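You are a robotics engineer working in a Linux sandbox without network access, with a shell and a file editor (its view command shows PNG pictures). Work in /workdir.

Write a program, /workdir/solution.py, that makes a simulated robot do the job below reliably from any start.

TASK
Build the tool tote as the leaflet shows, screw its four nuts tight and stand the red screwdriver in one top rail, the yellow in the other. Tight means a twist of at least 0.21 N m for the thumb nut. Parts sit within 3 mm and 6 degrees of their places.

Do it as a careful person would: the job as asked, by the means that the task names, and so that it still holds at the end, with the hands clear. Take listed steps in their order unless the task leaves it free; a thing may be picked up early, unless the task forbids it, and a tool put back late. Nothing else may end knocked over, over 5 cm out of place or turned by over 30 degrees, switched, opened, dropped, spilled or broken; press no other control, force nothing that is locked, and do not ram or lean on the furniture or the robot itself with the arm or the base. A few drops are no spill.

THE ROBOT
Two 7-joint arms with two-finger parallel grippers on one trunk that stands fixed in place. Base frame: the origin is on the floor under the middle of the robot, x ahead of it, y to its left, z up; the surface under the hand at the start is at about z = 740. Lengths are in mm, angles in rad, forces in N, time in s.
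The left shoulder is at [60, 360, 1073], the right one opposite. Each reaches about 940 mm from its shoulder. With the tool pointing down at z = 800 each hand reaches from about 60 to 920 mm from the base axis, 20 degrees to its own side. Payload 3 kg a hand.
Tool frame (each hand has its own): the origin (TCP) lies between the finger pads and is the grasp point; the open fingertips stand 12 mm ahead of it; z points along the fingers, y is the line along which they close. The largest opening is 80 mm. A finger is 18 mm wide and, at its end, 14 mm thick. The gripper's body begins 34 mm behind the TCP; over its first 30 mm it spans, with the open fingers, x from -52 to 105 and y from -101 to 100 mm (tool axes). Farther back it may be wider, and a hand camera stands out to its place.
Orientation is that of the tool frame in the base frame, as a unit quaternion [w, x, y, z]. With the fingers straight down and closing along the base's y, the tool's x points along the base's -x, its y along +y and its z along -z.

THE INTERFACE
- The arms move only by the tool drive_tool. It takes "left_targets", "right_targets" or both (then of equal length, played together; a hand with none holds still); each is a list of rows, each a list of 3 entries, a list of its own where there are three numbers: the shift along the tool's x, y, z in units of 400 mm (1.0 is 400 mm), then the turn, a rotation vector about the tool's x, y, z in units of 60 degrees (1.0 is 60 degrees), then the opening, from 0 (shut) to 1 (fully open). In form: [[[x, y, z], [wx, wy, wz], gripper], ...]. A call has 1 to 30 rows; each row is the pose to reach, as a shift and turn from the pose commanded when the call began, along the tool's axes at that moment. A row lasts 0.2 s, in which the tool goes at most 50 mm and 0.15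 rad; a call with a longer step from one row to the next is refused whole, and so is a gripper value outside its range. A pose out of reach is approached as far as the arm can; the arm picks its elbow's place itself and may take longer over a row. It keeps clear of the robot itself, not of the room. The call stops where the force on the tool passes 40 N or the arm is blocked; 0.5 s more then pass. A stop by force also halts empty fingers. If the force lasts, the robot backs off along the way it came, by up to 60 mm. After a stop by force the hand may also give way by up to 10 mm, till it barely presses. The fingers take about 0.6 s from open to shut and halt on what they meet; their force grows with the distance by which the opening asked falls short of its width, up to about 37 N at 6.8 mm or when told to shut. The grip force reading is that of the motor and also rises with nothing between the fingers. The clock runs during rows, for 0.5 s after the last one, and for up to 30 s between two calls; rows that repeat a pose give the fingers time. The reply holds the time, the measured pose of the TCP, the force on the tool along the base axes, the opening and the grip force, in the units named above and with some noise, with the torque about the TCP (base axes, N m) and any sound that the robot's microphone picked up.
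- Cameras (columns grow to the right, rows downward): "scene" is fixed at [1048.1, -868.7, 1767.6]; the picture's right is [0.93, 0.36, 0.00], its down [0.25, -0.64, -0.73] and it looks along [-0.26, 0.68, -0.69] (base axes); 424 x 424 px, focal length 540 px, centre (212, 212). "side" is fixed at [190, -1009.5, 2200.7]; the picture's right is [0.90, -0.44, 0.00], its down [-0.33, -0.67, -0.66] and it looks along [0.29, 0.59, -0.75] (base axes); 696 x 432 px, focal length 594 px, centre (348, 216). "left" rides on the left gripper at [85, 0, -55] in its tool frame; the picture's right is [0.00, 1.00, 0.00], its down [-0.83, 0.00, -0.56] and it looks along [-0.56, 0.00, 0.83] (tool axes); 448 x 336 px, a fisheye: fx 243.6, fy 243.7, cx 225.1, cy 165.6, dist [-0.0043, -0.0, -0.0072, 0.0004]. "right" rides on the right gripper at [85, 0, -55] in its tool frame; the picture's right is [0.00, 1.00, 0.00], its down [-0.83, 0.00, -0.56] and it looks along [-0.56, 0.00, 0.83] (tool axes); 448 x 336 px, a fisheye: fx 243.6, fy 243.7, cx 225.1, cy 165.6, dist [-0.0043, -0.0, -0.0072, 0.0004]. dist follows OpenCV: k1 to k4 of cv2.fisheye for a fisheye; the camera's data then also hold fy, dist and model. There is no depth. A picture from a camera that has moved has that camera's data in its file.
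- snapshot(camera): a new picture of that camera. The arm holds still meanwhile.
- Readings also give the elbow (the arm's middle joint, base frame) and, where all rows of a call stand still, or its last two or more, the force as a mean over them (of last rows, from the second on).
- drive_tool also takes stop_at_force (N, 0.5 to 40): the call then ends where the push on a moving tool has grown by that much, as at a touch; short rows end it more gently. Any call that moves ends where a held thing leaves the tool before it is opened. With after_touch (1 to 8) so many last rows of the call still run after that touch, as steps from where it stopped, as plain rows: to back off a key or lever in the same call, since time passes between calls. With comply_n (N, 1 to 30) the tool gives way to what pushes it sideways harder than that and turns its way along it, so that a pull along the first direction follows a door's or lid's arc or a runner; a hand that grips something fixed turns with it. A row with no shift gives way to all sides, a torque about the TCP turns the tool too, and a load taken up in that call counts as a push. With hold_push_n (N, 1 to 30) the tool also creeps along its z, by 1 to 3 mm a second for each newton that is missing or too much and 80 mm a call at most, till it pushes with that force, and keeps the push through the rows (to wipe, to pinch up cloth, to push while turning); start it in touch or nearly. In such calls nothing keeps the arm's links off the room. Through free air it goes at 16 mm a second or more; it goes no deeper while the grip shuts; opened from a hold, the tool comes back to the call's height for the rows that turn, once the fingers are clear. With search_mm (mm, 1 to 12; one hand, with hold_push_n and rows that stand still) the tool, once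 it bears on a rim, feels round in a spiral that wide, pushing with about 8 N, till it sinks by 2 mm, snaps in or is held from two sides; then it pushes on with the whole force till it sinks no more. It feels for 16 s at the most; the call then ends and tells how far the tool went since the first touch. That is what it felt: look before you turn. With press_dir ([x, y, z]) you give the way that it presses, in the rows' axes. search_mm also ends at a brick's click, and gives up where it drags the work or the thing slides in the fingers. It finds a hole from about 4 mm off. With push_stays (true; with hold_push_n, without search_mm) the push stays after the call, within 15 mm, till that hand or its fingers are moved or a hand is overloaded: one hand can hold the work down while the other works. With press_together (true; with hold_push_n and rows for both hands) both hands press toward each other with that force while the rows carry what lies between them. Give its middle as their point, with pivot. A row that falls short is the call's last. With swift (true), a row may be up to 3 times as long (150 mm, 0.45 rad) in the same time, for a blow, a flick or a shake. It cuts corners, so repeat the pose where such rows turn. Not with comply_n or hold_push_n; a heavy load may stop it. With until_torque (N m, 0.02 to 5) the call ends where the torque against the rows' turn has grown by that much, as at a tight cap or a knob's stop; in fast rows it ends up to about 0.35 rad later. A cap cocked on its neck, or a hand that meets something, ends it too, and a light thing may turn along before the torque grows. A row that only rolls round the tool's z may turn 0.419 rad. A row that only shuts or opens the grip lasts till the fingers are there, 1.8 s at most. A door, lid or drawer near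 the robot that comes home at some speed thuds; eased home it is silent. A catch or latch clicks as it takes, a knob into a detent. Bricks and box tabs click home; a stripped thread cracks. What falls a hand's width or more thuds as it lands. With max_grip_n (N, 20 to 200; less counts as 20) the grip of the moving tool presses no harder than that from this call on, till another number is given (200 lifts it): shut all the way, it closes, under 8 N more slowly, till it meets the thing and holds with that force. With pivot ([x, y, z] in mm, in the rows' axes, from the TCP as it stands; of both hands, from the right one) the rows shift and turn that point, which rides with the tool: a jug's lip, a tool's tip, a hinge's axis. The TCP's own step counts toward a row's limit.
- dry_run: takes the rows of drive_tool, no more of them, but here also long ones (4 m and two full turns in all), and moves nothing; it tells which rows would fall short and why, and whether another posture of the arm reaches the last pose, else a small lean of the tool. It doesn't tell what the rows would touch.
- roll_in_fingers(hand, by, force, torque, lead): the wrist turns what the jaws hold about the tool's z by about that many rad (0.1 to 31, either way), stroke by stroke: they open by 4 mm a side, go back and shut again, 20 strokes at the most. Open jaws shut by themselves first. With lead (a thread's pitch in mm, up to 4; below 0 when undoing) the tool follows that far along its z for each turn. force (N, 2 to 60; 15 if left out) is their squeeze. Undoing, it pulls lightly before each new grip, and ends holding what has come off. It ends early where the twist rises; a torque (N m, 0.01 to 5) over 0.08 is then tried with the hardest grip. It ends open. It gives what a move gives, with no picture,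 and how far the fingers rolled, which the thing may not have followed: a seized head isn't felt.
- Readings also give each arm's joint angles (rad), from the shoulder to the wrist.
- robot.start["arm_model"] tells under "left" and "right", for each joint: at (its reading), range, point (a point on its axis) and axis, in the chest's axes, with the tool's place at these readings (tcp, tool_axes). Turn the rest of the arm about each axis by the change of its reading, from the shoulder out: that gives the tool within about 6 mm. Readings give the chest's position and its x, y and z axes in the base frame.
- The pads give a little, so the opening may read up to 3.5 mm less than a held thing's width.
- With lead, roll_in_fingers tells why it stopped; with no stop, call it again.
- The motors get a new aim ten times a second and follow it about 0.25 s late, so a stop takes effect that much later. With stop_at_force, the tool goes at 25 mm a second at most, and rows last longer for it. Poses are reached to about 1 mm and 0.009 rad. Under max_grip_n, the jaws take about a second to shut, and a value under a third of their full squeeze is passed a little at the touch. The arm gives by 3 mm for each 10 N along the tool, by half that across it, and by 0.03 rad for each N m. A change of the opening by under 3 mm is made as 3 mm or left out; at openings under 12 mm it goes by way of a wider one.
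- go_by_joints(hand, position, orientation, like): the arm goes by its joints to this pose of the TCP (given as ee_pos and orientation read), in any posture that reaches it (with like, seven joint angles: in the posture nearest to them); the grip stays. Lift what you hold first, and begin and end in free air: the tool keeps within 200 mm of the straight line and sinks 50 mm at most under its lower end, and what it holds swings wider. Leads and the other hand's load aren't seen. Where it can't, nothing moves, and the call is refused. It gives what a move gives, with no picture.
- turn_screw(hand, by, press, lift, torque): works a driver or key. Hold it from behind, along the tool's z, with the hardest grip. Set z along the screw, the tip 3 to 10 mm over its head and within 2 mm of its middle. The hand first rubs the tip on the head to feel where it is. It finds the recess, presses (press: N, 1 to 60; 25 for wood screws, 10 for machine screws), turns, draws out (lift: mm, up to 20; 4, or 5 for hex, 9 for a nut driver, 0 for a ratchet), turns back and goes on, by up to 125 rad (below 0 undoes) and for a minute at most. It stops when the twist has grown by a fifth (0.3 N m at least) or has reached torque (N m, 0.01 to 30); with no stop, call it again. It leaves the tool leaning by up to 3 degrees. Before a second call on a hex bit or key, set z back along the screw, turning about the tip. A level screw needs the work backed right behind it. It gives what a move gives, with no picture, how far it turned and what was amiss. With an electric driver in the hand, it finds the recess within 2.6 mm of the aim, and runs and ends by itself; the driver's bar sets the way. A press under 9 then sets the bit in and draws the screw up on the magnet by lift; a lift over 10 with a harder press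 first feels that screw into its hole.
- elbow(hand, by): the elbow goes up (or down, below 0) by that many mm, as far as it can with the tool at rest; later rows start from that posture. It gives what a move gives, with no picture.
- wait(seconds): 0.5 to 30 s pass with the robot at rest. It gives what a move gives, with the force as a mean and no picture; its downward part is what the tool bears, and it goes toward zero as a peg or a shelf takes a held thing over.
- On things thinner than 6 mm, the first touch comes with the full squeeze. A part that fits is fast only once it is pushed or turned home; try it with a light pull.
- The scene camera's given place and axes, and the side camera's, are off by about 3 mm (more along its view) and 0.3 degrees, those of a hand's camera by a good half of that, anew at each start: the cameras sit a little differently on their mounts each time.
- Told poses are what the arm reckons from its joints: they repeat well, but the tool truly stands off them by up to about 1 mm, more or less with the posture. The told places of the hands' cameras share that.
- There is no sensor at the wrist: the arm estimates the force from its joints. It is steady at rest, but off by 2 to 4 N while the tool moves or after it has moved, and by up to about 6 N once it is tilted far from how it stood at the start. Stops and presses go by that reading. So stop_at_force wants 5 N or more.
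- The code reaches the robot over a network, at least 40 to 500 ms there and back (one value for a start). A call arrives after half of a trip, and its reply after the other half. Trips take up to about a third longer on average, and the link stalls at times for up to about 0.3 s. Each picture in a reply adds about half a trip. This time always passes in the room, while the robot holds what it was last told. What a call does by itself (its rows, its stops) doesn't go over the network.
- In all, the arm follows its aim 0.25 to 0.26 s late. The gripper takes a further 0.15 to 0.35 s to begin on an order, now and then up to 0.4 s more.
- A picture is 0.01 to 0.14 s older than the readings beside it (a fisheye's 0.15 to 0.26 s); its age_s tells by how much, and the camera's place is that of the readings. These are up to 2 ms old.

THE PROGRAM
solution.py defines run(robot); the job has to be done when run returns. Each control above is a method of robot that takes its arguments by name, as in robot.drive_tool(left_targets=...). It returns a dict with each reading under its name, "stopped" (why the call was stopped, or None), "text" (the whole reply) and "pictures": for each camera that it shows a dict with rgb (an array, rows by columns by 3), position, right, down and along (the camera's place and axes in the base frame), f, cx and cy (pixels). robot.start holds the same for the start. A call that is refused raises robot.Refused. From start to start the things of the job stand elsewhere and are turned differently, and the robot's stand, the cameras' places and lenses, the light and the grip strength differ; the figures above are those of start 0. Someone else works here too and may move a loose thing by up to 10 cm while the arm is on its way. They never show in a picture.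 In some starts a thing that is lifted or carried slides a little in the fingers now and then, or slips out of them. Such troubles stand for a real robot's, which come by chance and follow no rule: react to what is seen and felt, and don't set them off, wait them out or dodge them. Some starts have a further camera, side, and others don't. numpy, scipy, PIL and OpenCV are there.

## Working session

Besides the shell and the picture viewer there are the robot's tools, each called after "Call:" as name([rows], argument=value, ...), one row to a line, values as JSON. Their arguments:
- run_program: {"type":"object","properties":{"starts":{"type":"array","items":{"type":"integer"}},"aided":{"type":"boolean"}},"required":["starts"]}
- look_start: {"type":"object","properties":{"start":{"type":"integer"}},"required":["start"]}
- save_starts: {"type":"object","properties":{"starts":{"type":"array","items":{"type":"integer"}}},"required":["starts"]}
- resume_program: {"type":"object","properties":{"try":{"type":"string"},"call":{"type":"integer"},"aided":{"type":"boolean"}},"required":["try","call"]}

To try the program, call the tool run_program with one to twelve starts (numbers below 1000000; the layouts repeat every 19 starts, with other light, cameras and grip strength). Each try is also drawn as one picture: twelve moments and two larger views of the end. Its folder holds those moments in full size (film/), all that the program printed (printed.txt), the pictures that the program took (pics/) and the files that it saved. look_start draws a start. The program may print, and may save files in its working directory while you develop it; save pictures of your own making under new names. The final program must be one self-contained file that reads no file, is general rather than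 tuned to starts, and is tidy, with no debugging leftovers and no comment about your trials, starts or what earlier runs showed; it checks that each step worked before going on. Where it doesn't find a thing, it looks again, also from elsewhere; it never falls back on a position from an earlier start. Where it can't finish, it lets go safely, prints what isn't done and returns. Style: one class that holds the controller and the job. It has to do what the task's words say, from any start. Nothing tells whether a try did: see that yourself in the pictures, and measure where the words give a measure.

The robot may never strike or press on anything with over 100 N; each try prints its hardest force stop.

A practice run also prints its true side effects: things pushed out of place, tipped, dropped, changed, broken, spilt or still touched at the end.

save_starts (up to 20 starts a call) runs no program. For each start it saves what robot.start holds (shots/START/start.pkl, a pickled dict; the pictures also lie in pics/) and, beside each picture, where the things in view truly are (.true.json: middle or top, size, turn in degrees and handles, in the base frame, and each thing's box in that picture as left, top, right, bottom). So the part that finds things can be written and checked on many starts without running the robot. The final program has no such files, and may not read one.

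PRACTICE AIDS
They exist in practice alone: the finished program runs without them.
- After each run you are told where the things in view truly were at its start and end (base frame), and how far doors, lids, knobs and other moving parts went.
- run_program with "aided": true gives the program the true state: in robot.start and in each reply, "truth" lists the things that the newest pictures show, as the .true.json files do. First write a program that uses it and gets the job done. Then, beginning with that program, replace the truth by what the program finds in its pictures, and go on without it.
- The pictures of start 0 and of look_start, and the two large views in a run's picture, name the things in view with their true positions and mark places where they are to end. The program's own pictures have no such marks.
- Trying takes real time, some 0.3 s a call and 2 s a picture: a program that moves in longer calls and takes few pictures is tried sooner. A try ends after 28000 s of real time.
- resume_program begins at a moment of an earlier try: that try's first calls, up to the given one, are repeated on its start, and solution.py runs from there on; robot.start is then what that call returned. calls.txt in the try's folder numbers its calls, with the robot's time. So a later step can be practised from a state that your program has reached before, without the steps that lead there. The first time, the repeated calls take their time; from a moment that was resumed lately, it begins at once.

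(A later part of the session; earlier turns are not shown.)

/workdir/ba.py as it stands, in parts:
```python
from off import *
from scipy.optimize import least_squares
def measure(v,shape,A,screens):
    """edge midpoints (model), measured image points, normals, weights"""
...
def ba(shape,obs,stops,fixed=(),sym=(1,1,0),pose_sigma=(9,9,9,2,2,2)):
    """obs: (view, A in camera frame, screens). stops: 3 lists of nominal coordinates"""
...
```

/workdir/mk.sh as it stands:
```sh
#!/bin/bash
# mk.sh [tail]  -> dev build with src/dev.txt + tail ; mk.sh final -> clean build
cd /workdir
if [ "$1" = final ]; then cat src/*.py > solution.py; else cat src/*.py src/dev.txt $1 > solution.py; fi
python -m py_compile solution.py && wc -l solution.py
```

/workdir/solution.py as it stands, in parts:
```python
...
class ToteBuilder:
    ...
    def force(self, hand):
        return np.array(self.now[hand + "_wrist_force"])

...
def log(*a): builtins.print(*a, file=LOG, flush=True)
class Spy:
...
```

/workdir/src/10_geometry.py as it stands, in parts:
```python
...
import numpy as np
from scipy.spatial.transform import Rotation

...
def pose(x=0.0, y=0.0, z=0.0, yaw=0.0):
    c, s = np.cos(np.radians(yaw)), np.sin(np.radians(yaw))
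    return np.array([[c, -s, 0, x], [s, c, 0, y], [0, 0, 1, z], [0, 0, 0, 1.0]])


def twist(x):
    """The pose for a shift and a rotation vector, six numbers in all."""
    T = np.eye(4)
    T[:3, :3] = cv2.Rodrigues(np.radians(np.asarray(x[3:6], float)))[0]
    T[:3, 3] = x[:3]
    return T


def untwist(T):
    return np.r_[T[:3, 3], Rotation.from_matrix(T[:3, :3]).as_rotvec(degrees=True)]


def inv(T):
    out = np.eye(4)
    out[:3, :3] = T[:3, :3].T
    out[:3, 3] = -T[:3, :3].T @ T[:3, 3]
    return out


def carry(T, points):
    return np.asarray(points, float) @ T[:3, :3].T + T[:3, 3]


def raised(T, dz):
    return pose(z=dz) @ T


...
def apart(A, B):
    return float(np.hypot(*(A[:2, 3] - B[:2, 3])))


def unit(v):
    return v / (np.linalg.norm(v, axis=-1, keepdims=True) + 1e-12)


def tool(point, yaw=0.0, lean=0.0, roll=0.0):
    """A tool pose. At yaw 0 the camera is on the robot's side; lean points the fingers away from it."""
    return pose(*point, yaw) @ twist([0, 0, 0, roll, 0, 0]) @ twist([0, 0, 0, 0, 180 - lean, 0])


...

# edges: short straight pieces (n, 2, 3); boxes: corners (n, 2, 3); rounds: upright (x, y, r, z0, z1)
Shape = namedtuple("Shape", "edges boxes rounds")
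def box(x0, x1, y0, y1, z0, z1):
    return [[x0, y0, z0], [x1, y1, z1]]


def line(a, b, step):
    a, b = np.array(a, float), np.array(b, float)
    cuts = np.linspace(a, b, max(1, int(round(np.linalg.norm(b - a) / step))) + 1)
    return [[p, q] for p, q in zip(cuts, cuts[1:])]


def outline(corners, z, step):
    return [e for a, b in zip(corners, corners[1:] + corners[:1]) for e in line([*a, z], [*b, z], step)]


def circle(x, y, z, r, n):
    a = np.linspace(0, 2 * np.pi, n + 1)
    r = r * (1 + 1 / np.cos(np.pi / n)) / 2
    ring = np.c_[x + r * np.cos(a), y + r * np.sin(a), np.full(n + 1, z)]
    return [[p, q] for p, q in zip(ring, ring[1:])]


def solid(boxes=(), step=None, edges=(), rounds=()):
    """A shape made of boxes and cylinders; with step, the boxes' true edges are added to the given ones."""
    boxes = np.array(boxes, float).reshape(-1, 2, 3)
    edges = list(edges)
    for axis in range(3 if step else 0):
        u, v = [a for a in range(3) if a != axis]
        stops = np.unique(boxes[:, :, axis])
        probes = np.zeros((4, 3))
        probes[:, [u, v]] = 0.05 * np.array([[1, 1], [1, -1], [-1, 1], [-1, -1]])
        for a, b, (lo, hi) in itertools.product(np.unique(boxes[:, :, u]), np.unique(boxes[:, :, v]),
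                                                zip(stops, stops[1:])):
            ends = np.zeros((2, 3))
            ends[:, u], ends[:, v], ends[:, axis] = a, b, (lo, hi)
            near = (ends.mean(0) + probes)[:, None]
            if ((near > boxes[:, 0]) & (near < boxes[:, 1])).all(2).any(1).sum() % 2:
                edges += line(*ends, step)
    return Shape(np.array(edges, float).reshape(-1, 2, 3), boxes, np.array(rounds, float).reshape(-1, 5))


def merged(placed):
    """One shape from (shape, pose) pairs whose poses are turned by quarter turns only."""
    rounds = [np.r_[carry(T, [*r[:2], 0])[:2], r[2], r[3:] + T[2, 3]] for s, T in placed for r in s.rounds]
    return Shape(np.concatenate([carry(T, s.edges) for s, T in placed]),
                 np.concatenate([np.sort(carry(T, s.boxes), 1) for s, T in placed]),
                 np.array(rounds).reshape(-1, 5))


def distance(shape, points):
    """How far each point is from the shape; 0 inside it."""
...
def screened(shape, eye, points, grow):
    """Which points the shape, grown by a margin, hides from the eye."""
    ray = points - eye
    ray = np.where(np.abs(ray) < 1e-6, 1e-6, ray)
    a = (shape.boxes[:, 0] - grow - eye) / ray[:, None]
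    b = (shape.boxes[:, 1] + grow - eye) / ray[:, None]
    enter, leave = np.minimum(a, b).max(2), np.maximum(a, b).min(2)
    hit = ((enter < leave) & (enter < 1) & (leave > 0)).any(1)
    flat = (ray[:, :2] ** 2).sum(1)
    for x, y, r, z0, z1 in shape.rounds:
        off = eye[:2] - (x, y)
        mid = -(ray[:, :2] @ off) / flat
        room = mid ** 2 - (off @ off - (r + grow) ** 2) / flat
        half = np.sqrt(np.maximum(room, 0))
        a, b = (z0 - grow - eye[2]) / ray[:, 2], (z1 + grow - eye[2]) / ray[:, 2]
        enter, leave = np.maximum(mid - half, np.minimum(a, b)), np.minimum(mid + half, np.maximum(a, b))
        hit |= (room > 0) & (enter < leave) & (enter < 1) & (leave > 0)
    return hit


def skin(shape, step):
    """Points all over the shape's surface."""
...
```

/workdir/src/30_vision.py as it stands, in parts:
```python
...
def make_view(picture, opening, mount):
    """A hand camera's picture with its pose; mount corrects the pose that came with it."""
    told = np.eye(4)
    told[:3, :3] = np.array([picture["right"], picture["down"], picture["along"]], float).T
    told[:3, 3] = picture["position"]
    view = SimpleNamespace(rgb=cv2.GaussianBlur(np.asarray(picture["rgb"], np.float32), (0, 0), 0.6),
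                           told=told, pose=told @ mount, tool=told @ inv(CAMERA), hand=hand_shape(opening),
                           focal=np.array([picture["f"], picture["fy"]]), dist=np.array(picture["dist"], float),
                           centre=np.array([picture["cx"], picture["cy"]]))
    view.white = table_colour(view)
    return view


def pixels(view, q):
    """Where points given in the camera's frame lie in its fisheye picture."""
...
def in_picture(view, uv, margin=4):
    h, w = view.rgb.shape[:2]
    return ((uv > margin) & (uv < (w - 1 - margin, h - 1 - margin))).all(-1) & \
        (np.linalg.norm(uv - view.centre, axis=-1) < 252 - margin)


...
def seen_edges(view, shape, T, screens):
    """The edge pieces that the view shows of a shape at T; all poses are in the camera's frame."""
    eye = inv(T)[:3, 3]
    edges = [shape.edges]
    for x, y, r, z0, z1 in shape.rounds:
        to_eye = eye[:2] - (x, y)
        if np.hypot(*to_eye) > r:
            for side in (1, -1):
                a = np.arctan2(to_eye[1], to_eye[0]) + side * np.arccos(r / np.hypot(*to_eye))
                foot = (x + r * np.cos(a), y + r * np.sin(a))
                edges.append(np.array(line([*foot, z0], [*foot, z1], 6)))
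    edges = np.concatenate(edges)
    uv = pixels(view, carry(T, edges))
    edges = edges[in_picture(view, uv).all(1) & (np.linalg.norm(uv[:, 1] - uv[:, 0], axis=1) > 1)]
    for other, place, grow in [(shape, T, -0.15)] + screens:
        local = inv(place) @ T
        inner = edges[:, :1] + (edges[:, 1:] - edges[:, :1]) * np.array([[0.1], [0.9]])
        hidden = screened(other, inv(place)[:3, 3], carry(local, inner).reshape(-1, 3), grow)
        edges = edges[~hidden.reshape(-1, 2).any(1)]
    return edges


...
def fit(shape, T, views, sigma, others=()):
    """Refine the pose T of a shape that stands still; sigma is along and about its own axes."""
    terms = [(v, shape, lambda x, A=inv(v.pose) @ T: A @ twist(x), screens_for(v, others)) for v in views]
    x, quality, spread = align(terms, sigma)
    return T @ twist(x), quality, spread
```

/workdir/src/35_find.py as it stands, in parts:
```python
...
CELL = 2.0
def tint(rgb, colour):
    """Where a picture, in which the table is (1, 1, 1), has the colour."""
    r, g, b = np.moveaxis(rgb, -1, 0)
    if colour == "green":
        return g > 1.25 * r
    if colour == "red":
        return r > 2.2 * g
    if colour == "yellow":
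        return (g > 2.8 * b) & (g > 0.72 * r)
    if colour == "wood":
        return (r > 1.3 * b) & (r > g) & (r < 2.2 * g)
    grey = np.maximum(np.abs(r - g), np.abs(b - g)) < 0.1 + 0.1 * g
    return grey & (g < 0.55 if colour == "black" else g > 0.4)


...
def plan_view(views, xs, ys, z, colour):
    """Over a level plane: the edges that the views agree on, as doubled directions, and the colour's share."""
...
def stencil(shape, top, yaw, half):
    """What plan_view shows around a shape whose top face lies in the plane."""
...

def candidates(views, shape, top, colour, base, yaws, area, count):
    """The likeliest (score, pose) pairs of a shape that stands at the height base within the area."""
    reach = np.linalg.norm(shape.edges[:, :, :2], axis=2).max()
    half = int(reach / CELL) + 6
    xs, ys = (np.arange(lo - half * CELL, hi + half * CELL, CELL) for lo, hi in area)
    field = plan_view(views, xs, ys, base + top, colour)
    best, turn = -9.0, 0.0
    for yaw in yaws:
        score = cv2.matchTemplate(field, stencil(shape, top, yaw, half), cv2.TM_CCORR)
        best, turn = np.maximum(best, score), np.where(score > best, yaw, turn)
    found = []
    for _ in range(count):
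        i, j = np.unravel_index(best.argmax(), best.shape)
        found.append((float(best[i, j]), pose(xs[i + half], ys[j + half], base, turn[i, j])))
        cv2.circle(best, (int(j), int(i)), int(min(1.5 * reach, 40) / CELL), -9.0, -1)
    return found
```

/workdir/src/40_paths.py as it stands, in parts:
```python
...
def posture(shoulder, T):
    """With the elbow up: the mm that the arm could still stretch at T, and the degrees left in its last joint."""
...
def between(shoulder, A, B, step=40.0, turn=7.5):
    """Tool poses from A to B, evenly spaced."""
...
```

View /workdir/v/a.png

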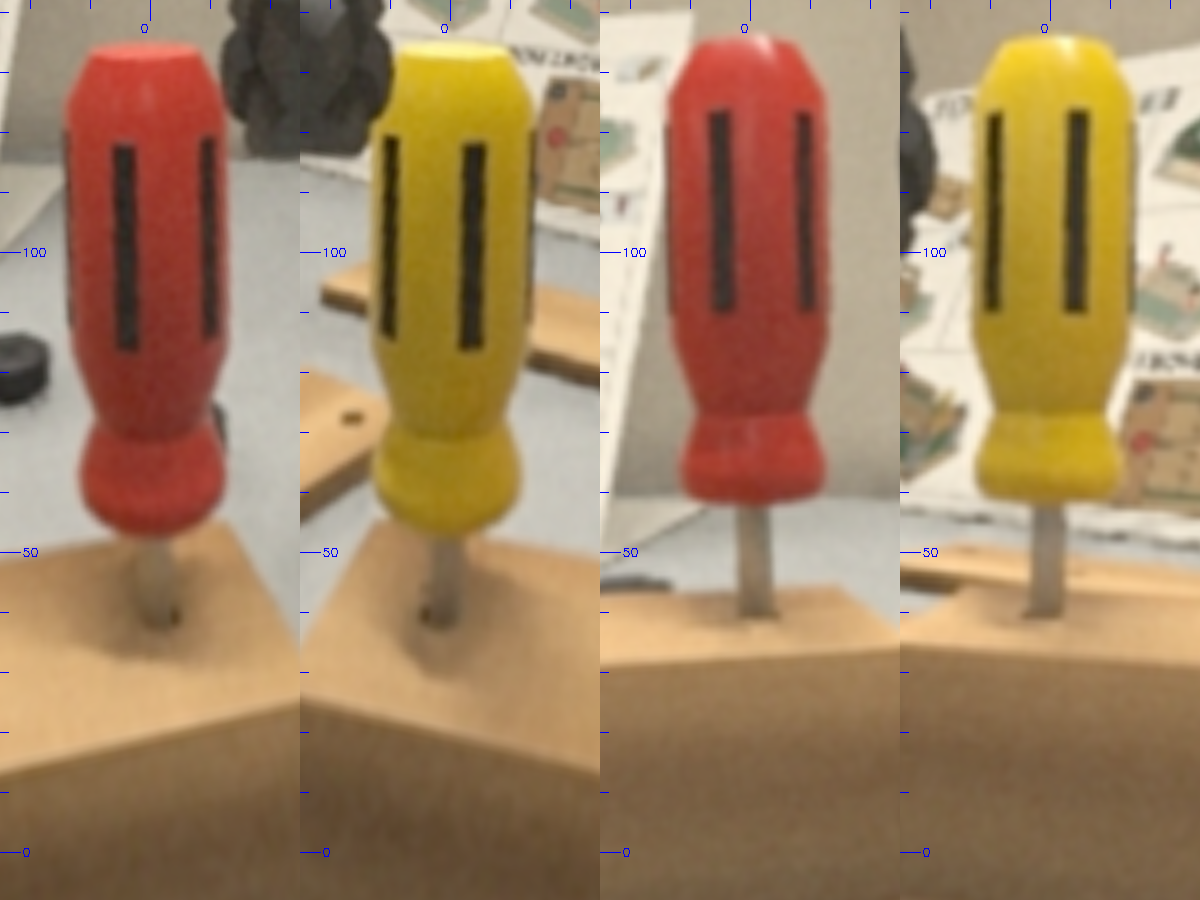

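View /workdir/v/b.png

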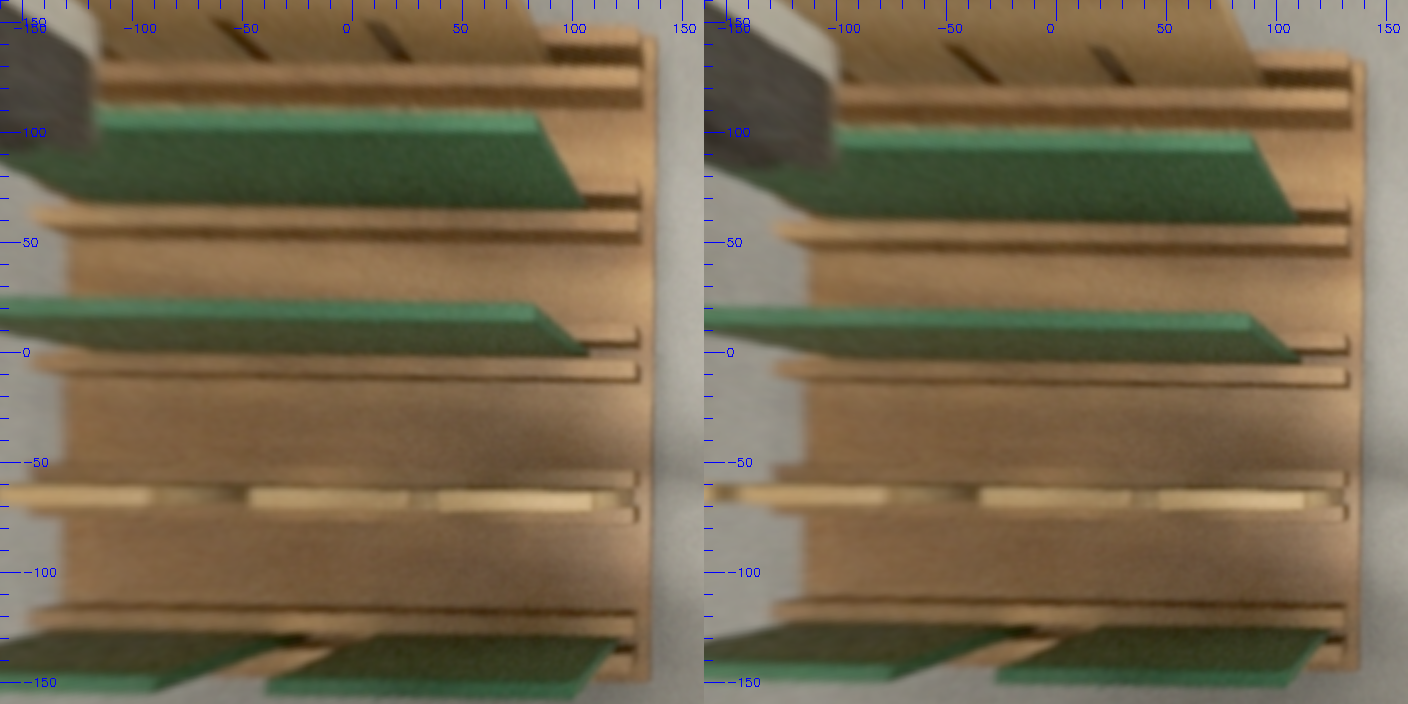

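```bash
cd /workdir
python - <<'E'
p='/workdir/src/10_geometry.py'; s=open(p).read()
s=s.replace("rounds: upright (x, y, r, z0, z1)","rounds: upright cones (x, y, z0, z1, r0, r1)")
s=s.replace("np.array(rounds, float).reshape(-1, 5))","np.array(rounds, float).reshape(-1, 6))").replace("np.array(rounds).reshape(-1, 5))","np.array(rounds).reshape(-1, 6))")
s=s.replace("[:2], r[2], r[3:] + T[2, 3]] for","[:2], r[2:4] + T[2, 3], r[4:]] for")
s=s.replace("""    for x, y, r, z0, z1 in shape.rounds:
        side = np.maximum(np.hypot(points[:, 0] - x, points[:, 1] - y) - r, 0)""","""    for x, y, z0, z1, *radii in shape.rounds:
        side = np.maximum(np.hypot(points[:, 0] - x, points[:, 1] - y) - max(radii), 0)""")
s=s.replace("""    for x, y, r, z0, z1 in shape.rounds:
        off =""","""    for x, y, z0, z1, *radii in shape.rounds:
        off =""").replace("(r + grow) ** 2","(min(radii) + grow) ** 2")
s=s.replace("""    for x, y, r, z0, z1 in shape.rounds:
        for z in np.linspace(z0, z1, int(np.ceil((z1 - z0) / step)) + 1):""","""    for x, y, z0, z1, r0, r1 in shape.rounds:
        for z, r in np.linspace((z0, r0), (z1, r1), int(np.ceil((z1 - z0) / step)) + 1):""")
s=s.replace("made of boxes and cylinders","made of boxes and cones")
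open(p,'w').write(s)
p='/workdir/src/30_vision.py'; s=open(p).read()
a=s.index("    for x, y, r, z0, z1 in shape.rounds:"); b=s.index("    edges = np.concatenate(edges)")
s=s[:a]+'''    for x, y, z0, z1, r0, r1 in shape.rounds:
        to_eye = eye[:2] - (x, y)
        cosine = (r0 + (r1 - r0) * (eye[2] - z0) / (z1 - z0)) / np.hypot(*to_eye)
        for side in (1, -1) if abs(cosine) < 1 else ():
            a = np.arctan2(to_eye[1], to_eye[0]) + side * np.arccos(cosine)
            ends = [(x + r * np.cos(a), y + r * np.sin(a), z) for z, r in ((z0, r0), (z1, r1))]
            edges.append(np.array(line(*ends, 4)))
'''+s[b:]
open(p,'w').write(s)
p='/workdir/src/35_find.py'; s=open(p).read()
s=s.replace('''    grey = np.maximum(np.abs(r - g), np.abs(b - g)) < 0.1 + 0.1 * g
    return grey & (g < 0.55 if colour == "black" else g > 0.4)
''','''    return (colour == "black") & (np.maximum(np.abs(r - g), np.abs(b - g)) < 0.1 + 0.1 * g) & (g < 0.55)
''')
open(p,'w').write(s)
E
cat > src/20_parts.py <<'E'
# ---------------------------------------------------------------- the parts
# Each part's origin is in the middle of its underside, with x along its length.

TABLE = 740.0
SUNK, DECK, RIM, RAIL_TOP, ROD_TOP = 14.0, 18.0, 88.0, 98.0, 107.0      # heights in the built tote
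RODS = [(115.0, 60.0), (-115.0, 60.0), (-115.0, -60.0), (115.0, -60.0)]
NUT_R, NUT_H = 13.5, 14.0


def floor_shape():
    cuts = [(90.9, 5.3), (33.9, 5.3), (33.9, 56.3), (26.1, 56.3), (26.1, 5.3)]
    half = cuts + [(-x, y) for x, y in cuts[::-1]]
    edges = outline(half + [(-x, -y) for x, y in half], DECK, 8)
    edges += outline([(137, 82), (-137, 82), (-137, -82), (137, -82)], DECK, 10)
    for x, y in RODS:
        edges += outline([(x + a, y + b) for a, b in 15.9 * np.array([(1, 1), (-1, 1), (-1, -1), (1, -1)])], DECK, 8)
    rods = [(x, y, DECK, ROD_TOP, 2.8, 2.8) for x, y in RODS]
    return solid([box(-137, 137, -82, 82, 0, DECK)], None, edges, rods)


def post_shape():
    corners = [box(*sorted((4 * a, 15 * a)), *sorted((4 * b, 15 * b)), 0, 74) for a in (1, -1) for b in (1, -1)]
    return solid(corners + [box(-7, 7, -7, 7, 0, 74)], 6, circle(0, 0, 74, 3.75, 8) + circle(0, 0, 0, 3.75, 8))


def board_shape(thickness, panels):
    return solid([box(x0, x1, -thickness / 2, thickness / 2, z0, z1) for x0, x1, z0, z1 in panels], 7)


def rail_shape():
    holes = [e for x, y, r in ((60, 11, 4), (-60, 11, 4), (0, -5, 3.75)) for e in circle(x, y, 10, r, 10)]
    return solid([box(-75, 75, -26, 26, 0, 10)], 8, holes)


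def nut_shape():
    rims = circle(0, 0, NUT_H, NUT_R, 20) + circle(0, 0, 0, NUT_R, 20) + circle(0, 0, NUT_H, 3, 6)
    return solid(edges=rims, rounds=[(0, 0, 0, NUT_H, NUT_R, NUT_R)])


def driver_shape():
    profile = [(57, 10), (59.5, 12), (63, 12), (72, 9), (86, 13), (123, 13), (134, 8.5)]
    handle = [(0, 0, z0, z1, r0, r1) for (z0, r0), (z1, r1) in zip(profile, profile[1:])]
    rims = circle(0, 0, 134, 8.5, 14) + circle(0, 0, 59.5, 12, 14)
    return solid(edges=rims, rounds=[(0, 0, 0, 57, 3, 3)] + handle)


SHAPES = {
    "floor": floor_shape(),
    "post": post_shape(),
    "long": board_shape(6, [(-107, 107, 0, 70)]),
    "short": board_shape(6, [(-52, 52, 0, 70)]),
    "divider": board_shape(6, [(-55.5, -5.5, 0, 73.5), (5.5, 55.5, 0, 73.5), (-55.5, 55.5, 0, 36.5)]),
    "handle": board_shape(9, [(-90, -34, 0, 73.5), (34, 90, 0, 73.5), (-26, 26, 0, 73.5), (-72, 72, 37, 100),
                              (-60, -43, 90, 148), (43, 60, 90, 148), (-60, 60, 129, 148)]),
    "rail": rail_shape(),
    "nut": nut_shape(),
    "red": driver_shape(),
    "yellow": driver_shape(),
    "rack": solid([box(-136, 136, -145, 145, 0, 22)]),
    "block": solid([box(-65, 65, -20, 20, 0, 44)]),
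}
SKINS = {kind: skin(shape, 5) for kind, shape in SHAPES.items()}

# foot: how high it stands over the table as laid out; level: the height at which it shows in a plan view;
# turn: the angle after which it looks the same (0 if round); width: between the fingers;
# entry: how far over its seat it first meets the tote; seats: in the floor's frame.
Kind = namedtuple("Kind", "name colour foot level turn width entry seats")
HOLES = [pose(x, 0, RAIL_TOP - 57) for x in (99, -99)]
KINDS = {
    "floor": Kind("floor", "wood", 0, DECK, 180, 0, 0, [pose()]),
    "post": Kind("corner post", None, 0, 74, 90, 30, ROD_TOP - SUNK, [pose(x, y, SUNK) for x, y in RODS]),
    "short": Kind("short board", "green", 6, 70, 180, 6, RIM - DECK, [pose(x, 0, DECK, 90) for x in (115, -115)]),
    "long": Kind("long board", "green", 6, 70, 180, 6, RIM - DECK, [pose(0, y, DECK) for y in (60, -60)]),
    "divider": Kind("divider", "wood", 6, 73.5, 180, 6, RIM - SUNK, [pose(x, 0, SUNK, 90) for x in (30, -30)]),
    "handle": Kind("handle board", "wood", 6, 148, 180, 9, RIM - SUNK, [pose(0, 0, SUNK)]),
    "rail": Kind("top rail", "wood", 0, 10, 360, 52, ROD_TOP - RIM, [pose(104, 0, RIM, -90), pose(-104, 0, RIM, 90)]),
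    "nut": Kind("thumb nut", "black", 0, NUT_H, 0, 2 * NUT_R, ROD_TOP - RAIL_TOP, [pose(*r, RAIL_TOP) for r in RODS]),
    "red": Kind("red screwdriver", "red", 5, 105, 0, 26, 57, HOLES),
    "yellow": Kind("yellow screwdriver", "yellow", 5, 105, 0, 26, 57, HOLES),
}
BOARDS, DRIVERS = ("short", "long", "divider", "handle"), ("red", "yellow")


def turns(kind):
    """The turns about its upright that leave a part as it is."""
    return [pose(yaw=a) for a in range(0, 360, KINDS[kind].turn or 15)]


# ---------------------------------------------------------------- the hand, in the tool frame

LENS = np.array([85.0, 0.0, -55.0])
CAMERA = pose(*LENS) @ twist([0, 0, 0, 0, -34.16, 0]) @ pose(yaw=90)
PALM = [box(-24, 24, -102, 102, -66, -34), box(-31, 31, -102, 102, -112, -66), box(-52, -24, -17, 17, -81, -45)]
RIG = solid(PALM + [box(70, 112, -17, 17, -84, -44), box(24, 90, -10, 10, -105, -65)],
            rounds=[(0, 0, -250, -115, 90, 90)])


def fingers(opening):
    return [box(-x, x, *sorted((side * (opening / 2 + inner), side * (opening / 2 + outer))), z0, z1)
            for x, inner, outer, z0, z1 in ((9, 0, 14, -6, 12), (10, 6, 21, -20, -6), (11, 8, 26, -34, -20))
            for side in (1, -1)]


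def grasps(kind):
    """Ways to hold a part, as (cost, the tool's pose in the part's frame)."""
    holds = {"post": [(0, 66)], "long": [(-45, 62), (-60, 62), (-100, 62)], "short": [(0, 62), (-20, 62)],
             "divider": [(-22, 65.5), (22, 65.5)], "handle": [(-20, 140), (-45, 140), (45, 140)],
             "rail": [(-45, 13.5), (-60, 13.5), (60, 13.5)], "nut": [(0, 13.5)]}.get(kind, [(0, 113)])
    yaws = range(0, 360, min(KINDS[kind].turn, 180) or 15)
    rolls = (0, 4, -4, 7, -7) if kind == "handle" else (0,)
    found = []
    for (rank, (x, z)), yaw, lean, roll in itertools.product(enumerate(holds), yaws, range(-55, 56, 5), rolls):
        tip = 12 * np.cos(np.radians(lean)) + 9 * abs(np.sin(np.radians(lean)))
        cost = rank + abs(lean) / (5 if lean > 0 else 4) + abs(roll)
        found.append((cost, pose(yaw=yaw) @ tool((x, 0, max(z, tip + 1.5)), 0, lean, roll)))
    return sorted(found, key=lambda g: g[0])


E
sed -i 's/hand=hand_shape(opening)/hand=solid(PALM + fingers(opening))/' src/30_vision.py
python - <<'E'
p='/workdir/src/10_geometry.py'; s=open(p).read()
s=s.replace("from scipy.spatial.transform","from scipy.optimize import least_squares\nfrom scipy.spatial.transform")
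open(p,'w').write(s)
p='/workdir/src/35_find.py'; s=open(p).read()
a=s.index("def candidates")
s=s[:a]+'''def candidates(views, kind, area, count):
    """The likeliest (score, pose) pairs for a part that stands as it was laid out."""
    shape, info = SHAPES[kind], KINDS[kind]
    radius = np.linalg.norm(SKINS[kind][:, :2], axis=1).max()
    half = int(radius / CELL) + 6
    xs, ys = (np.arange(lo - half * CELL, hi + half * CELL, CELL) for lo, hi in area)
    field = plan_view(views, xs, ys, TABLE + info.foot + info.level, info.colour)
    best, turn = -9.0, 0.0
    for yaw in np.arange(0, min(info.turn, 180) or 1, max(2.5, 210 / radius)):
        score = cv2.matchTemplate(field, stencil(shape, info.level, yaw, half), cv2.TM_CCORR)
        best, turn = np.maximum(best, score), np.where(score > best, yaw, turn)
    found = []
    for _ in range(count):
        i, j = np.unravel_index(best.argmax(), best.shape)
        found.append((float(best[i, j]), pose(xs[i + half], ys[j + half], TABLE + info.foot, turn[i, j])))
        cv2.circle(best, (int(j), int(i)), int(min(1.5 * radius, 40) / CELL), -9.0, -1)
    return found


def nearest_views(views, kind, T, count=3):
    """The nearest views that show most of a part at T."""
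    points = carry(T, SKINS[kind][::len(SKINS[kind]) // 30 + 1])

    def shown(view):
        free = ~screened(view.hand, LENS, carry(inv(view.tool), points), 2)
        return (free & in_picture(view, pixels(view, carry(inv(view.pose), points)))).mean()

    return sorted([v for v in views if shown(v) > 0.5], key=lambda v: np.linalg.norm(v.pose[:3, 3] - T[:3, 3]))[:count]


'''
open(p,'w').write(s)
E
cat > src/50_arms.py <<'E'
# ---------------------------------------------------------------- the job

HANDS = ("left", "right")
SIDE = {"left": 1, "right": -1}
WORKTOP = ((530, 990), (-680, 680))


class Trouble(Exception):
    """A step did not go as planned."""


class ToteBuilder:
    def __init__(self, robot):
        self.robot = robot
        self.now = robot.start
        chest = np.eye(4)
        chest[:3, :3], chest[:3, 3] = np.array(self.now["chest axes"]).T, self.now["chest position"]
        self.shoulder = {h: carry(chest, robot.start["arm_model"][h]["point"][1]) for h in HANDS}
        self.aim = {h: self.tcp(h) for h in HANDS}          # the pose last commanded
        self.opening = {h: 80.0 for h in HANDS}
        self.mount = {h: np.eye(4) for h in HANDS}          # how each camera truly sits
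        self.held = {h: None for h in HANDS}
        self.floor = None
        self.loose = []                                     # parts on the table
        self.built = []                                     # parts in the tote, each with its seat
        self.stands = []                                    # the boards' rack and the screwdrivers' block

    # ------------------------------------------------------------ the arms

    def tcp(self, hand):
        w, *xyz = self.now[hand + "_orientation"]
        T = pose(*self.now[hand + "_ee_pos"])
        T[:3, :3] = Rotation.from_quat([*xyz, w]).as_matrix()
        return T

    def width(self, hand):
        return self.now[hand + "_gripper_width"]

    def bearing(self, hand, point):
        arm = point - self.shoulder[hand]
        return np.degrees(np.arctan2(arm[1], arm[0]))

    def reaches(self, hand, T, spare=4.0):
        stretch, turn = posture(self.shoulder[hand], T)
        return stretch > spare and turn > 10

    def pulled_in(self, hand, T, spare=4.0):
        """T, drawn toward the shoulder as far as the arm's length asks."""
        inward = unit((self.shoulder[hand] - T[:3, 3]) * (1, 1, 0))
        for _ in range(3):
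            T = pose(*inward * max(0.0, spare - posture(self.shoulder[hand], T)[0])) @ T
        return T

    def drive(self, hand, path, **options):
        """Take the tool through the poses, one to a row. Tells whether it was stopped by a force."""
        for first in range(0, len(path), 20):
            part = path[first:first + 20]
            steps = [untwist(inv(self.aim[hand]) @ T) for T in part]
            rows = [[(s[:3] / 400).tolist(), (s[3:] / 60).tolist(), self.opening[hand] / 80] for s in steps]
            self.now = self.robot.drive_tool(**{hand + "_targets": rows}, **options)
            short = "out of reach" in self.now["text"]
            self.aim[hand] = part[-1]
            miss = untwist(inv(part[-1]) @ self.tcp(hand))
            if self.now["stopped"] or short or np.linalg.norm(miss[:3]) > 6 or np.linalg.norm(miss[3:]) > 3:
                self.aim[hand] = self.tcp(hand)
                if short or not options:
                    raise Trouble(f"the {hand} arm did not get where it was sent")
                return True
        return False

    def move(self, hand, T, step=40.0, turn=7.5, rest=0, **options):
        return self.drive(hand, between(self.shoulder[hand], self.aim[hand], T, step, turn) + [T] * rest, **options)

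    def grip(self, hand, opening):
        self.opening[hand] = float(opening)
        self.drive(hand, [self.aim[hand]] * 2)
        return self.width(hand)

    def settle(self, hand, T, points, within=0.45):
        """Move to T, and correct till these points of the tool's frame are where they should be."""
        for _ in range(4):
            self.move(hand, T, step=15, rest=1)
            miss = np.linalg.norm((carry(self.tcp(hand), points) - carry(T, points))[:, :2], axis=1).max()
            if miss < within:
                break
            self.aim[hand] = T @ twist(0.6 * untwist(inv(T) @ self.tcp(hand)))

    def travel(self, hand, T, rest=0):
        """Take the hand to T over everything on the table, with the other hand out of the way."""
        other = HANDS[hand == "left"]
        if apart(self.aim[other], self.home(other)) > 5 and apart(T, self.home(hand)) > 5:
            self.travel(other, self.home(other))
        shoulder, start, part = self.shoulder[hand], self.aim[hand], self.held[hand]
        cloud = self.cloud()
        low = 835 + (start[2, 3] - (start @ part.grasp)[2, 3]) if part else 935
        for height in np.arange(max(low, min(start[2, 3], T[2, 3])), 1150, 20):
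            A, B = (raised(P, max(0.0, height - P[2, 3])) for P in (start, T))
            across = [self.pulled_in(hand, P) for P in [A] + between(shoulder, A, B, 36)]
            if all(self.room(P, 80, cloud, part) > 20 for P in across):
                break
        path = between(shoulder, start, across[0], 30) + across[1:] + between(shoulder, across[-1], T, 30)
        self.drive(hand, path + [T] * rest)

    def home(self, hand):
        return tool((430, SIDE[hand] * 480, 1050))

    # ------------------------------------------------------------ room for the hand

    def things(self, *but):
        """Everything on the table as (kind, pose)."""
        parts = [(p.kind, p.pose) for p in self.loose + self.stands if not any(p is b for b in but)]
        return parts + [(p.kind, self.floor @ p.seat) for p in self.built if not any(p is b for b in but)]

    def cloud(self, *but):
        return np.concatenate([np.zeros((0, 3))] + [carry(T, SKINS[kind]) for kind, T in self.things(*but)])

    def room(self, T, opening, cloud, part=None):
        """The gap, up to 25 mm, that the hand at T and the part in it leave to the table and the cloud's points."""
        lowest = carry(T, RIG_CORNERS)[:, 2].min()
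        near = cloud[(np.abs(cloud[:, :2] - T[:2, 3]).max(1) < 240)]
        gaps = [25, lowest - TABLE]
        for shape, place, floor, radius in [(RIG, T, lowest, 260), (solid(fingers(opening)), T, T[2, 3] - 20, 100)] + \
                ([(SHAPES[part.kind], T @ part.grasp, 0, 190)] if part else []):
            close = near[(near[:, 2] > floor - 25) & (np.linalg.norm(near - place[:3, 3], axis=1) < radius)]
            gaps.append(distance(shape, carry(inv(place), close)).min(initial=25))
        return min(gaps)

E
python - <<'E'
p='/workdir/src/20_parts.py'; s=open(p).read()
s=s.replace("""            rounds=[(0, 0, -250, -115, 90, 90)])
""","""            rounds=[(0, 0, -250, -115, 90, 90)])
RIG_CORNERS = skin(RIG, 60)
""")
open(p,'w').write(s)
E
cat > src/55_look.py <<'E'
    # ------------------------------------------------------------ looking

    def look(self, hand):
        picture = self.robot.snapshot(camera=hand)["pictures"][hand]
        view = make_view(picture, self.width(hand), self.mount[hand])
        view.by = hand
        return view

    def look_from(self, hand, T):
        self.travel(hand, self.pulled_in(hand, T, 8), rest=2)
        return self.look(hand)

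    def sweep(self, hand, shift=0.0):
        """Pictures of the hand's half of the table: along its near edge, and back along the far one."""
        self.opening[hand] = 80.0
        ys = SIDE[hand] * (np.array([520, 350, 180, 10]) - shift)
        stations = [(650 + shift, y, 975, -15) for y in ys] + [(830 - shift, y, 955, 10) for y in ys[::-1]]
        return [self.look_from(hand, tool((x, y, z), self.bearing(hand, (x, y, z)) / 2, lean))
                for x, y, z, lean in stations]

    def calibrate(self, hand):
        """Find how the camera sits on the hand from pictures of the floor with only the last joint turned."""
        spot = self.pulled_in(hand, tool((*self.floor[:2, 3], 935)), 30)[:3, 3]
        shots = []
        for turn in (-90, 0, 90, 180):
            view = self.look_from(hand, tool(spot, self.bearing(hand, spot) + turn))
            T, quality, spread = fit(SHAPES["floor"], self.floor, [view], (4, 4, 3, 0.4, 0.4, 1.5))
            if quality > 0.55 and spread[:3].max() < 0.5:
                shots.append((view.told, inv(view.pose) @ T))
        if len(shots) < 3:
            return False
        points = [(x, y, z) for x, y in RODS for z in (DECK, ROD_TOP)]

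        def misses(x):
            floor = carry(self.floor @ pose(x[6], x[7], 0, x[8]), points)
            gaps = [carry(told @ twist(x) @ seen, points) - floor for told, seen in shots]
            return np.r_[np.ravel(gaps), x[:3] / 2, x[3:6] / 0.2]

        x = least_squares(misses, np.zeros(9)).x
        self.mount[hand] = twist(x)
        self.floor = self.floor @ pose(x[6], x[7], 0, x[8])
        return True

    def screens(self, T, *but):
        return [(SHAPES[kind], place) for kind, place in self.things(*but) if apart(place, T) < 260]

    def find(self, views, kind, count, area=WORKTOP):
        """Up to so many parts of a kind, the surest first."""
        rated = []
        for score, T in candidates(views, kind, area, count + 4):
            near = nearest_views(views, kind, T)
            ways = [T, T @ pose(yaw=180)] if kind == "rail" else [T]
            foot = [(SHAPES["rack"], raised(T, -6))] if kind in BOARDS else []
            sigma = (6 if kind in BOARDS else 3, 3, 0, 0, 0, 3 if KINDS[kind].turn else 0)
            T, quality, _ = max((fit(SHAPES[kind], P, near, sigma, foot) for P in ways), key=lambda f: f[1])
            rated.append((score, quality, T))
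        return rated

E
cat > x/e2.txt <<'E'
def run(robot):
    robot = Spy(robot); b = ToteBuilder(robot); V = []
    for h in HANDS: V += b.sweep(h)
    b.floor = max(b.find(V, 'floor', 1), key=lambda r: r[0] * r[1])[2]
    for h in HANDS[::-1]:
        log(h, b.calibrate(h), untwist(b.mount[h]), untwist(b.floor))
    log(list(robot.shot))
    pickle.dump((b.mount, b.floor), open('cal.pkl', 'wb'))
E
./mk.sh x/e2.txt
```

```text
810 solution.py
```

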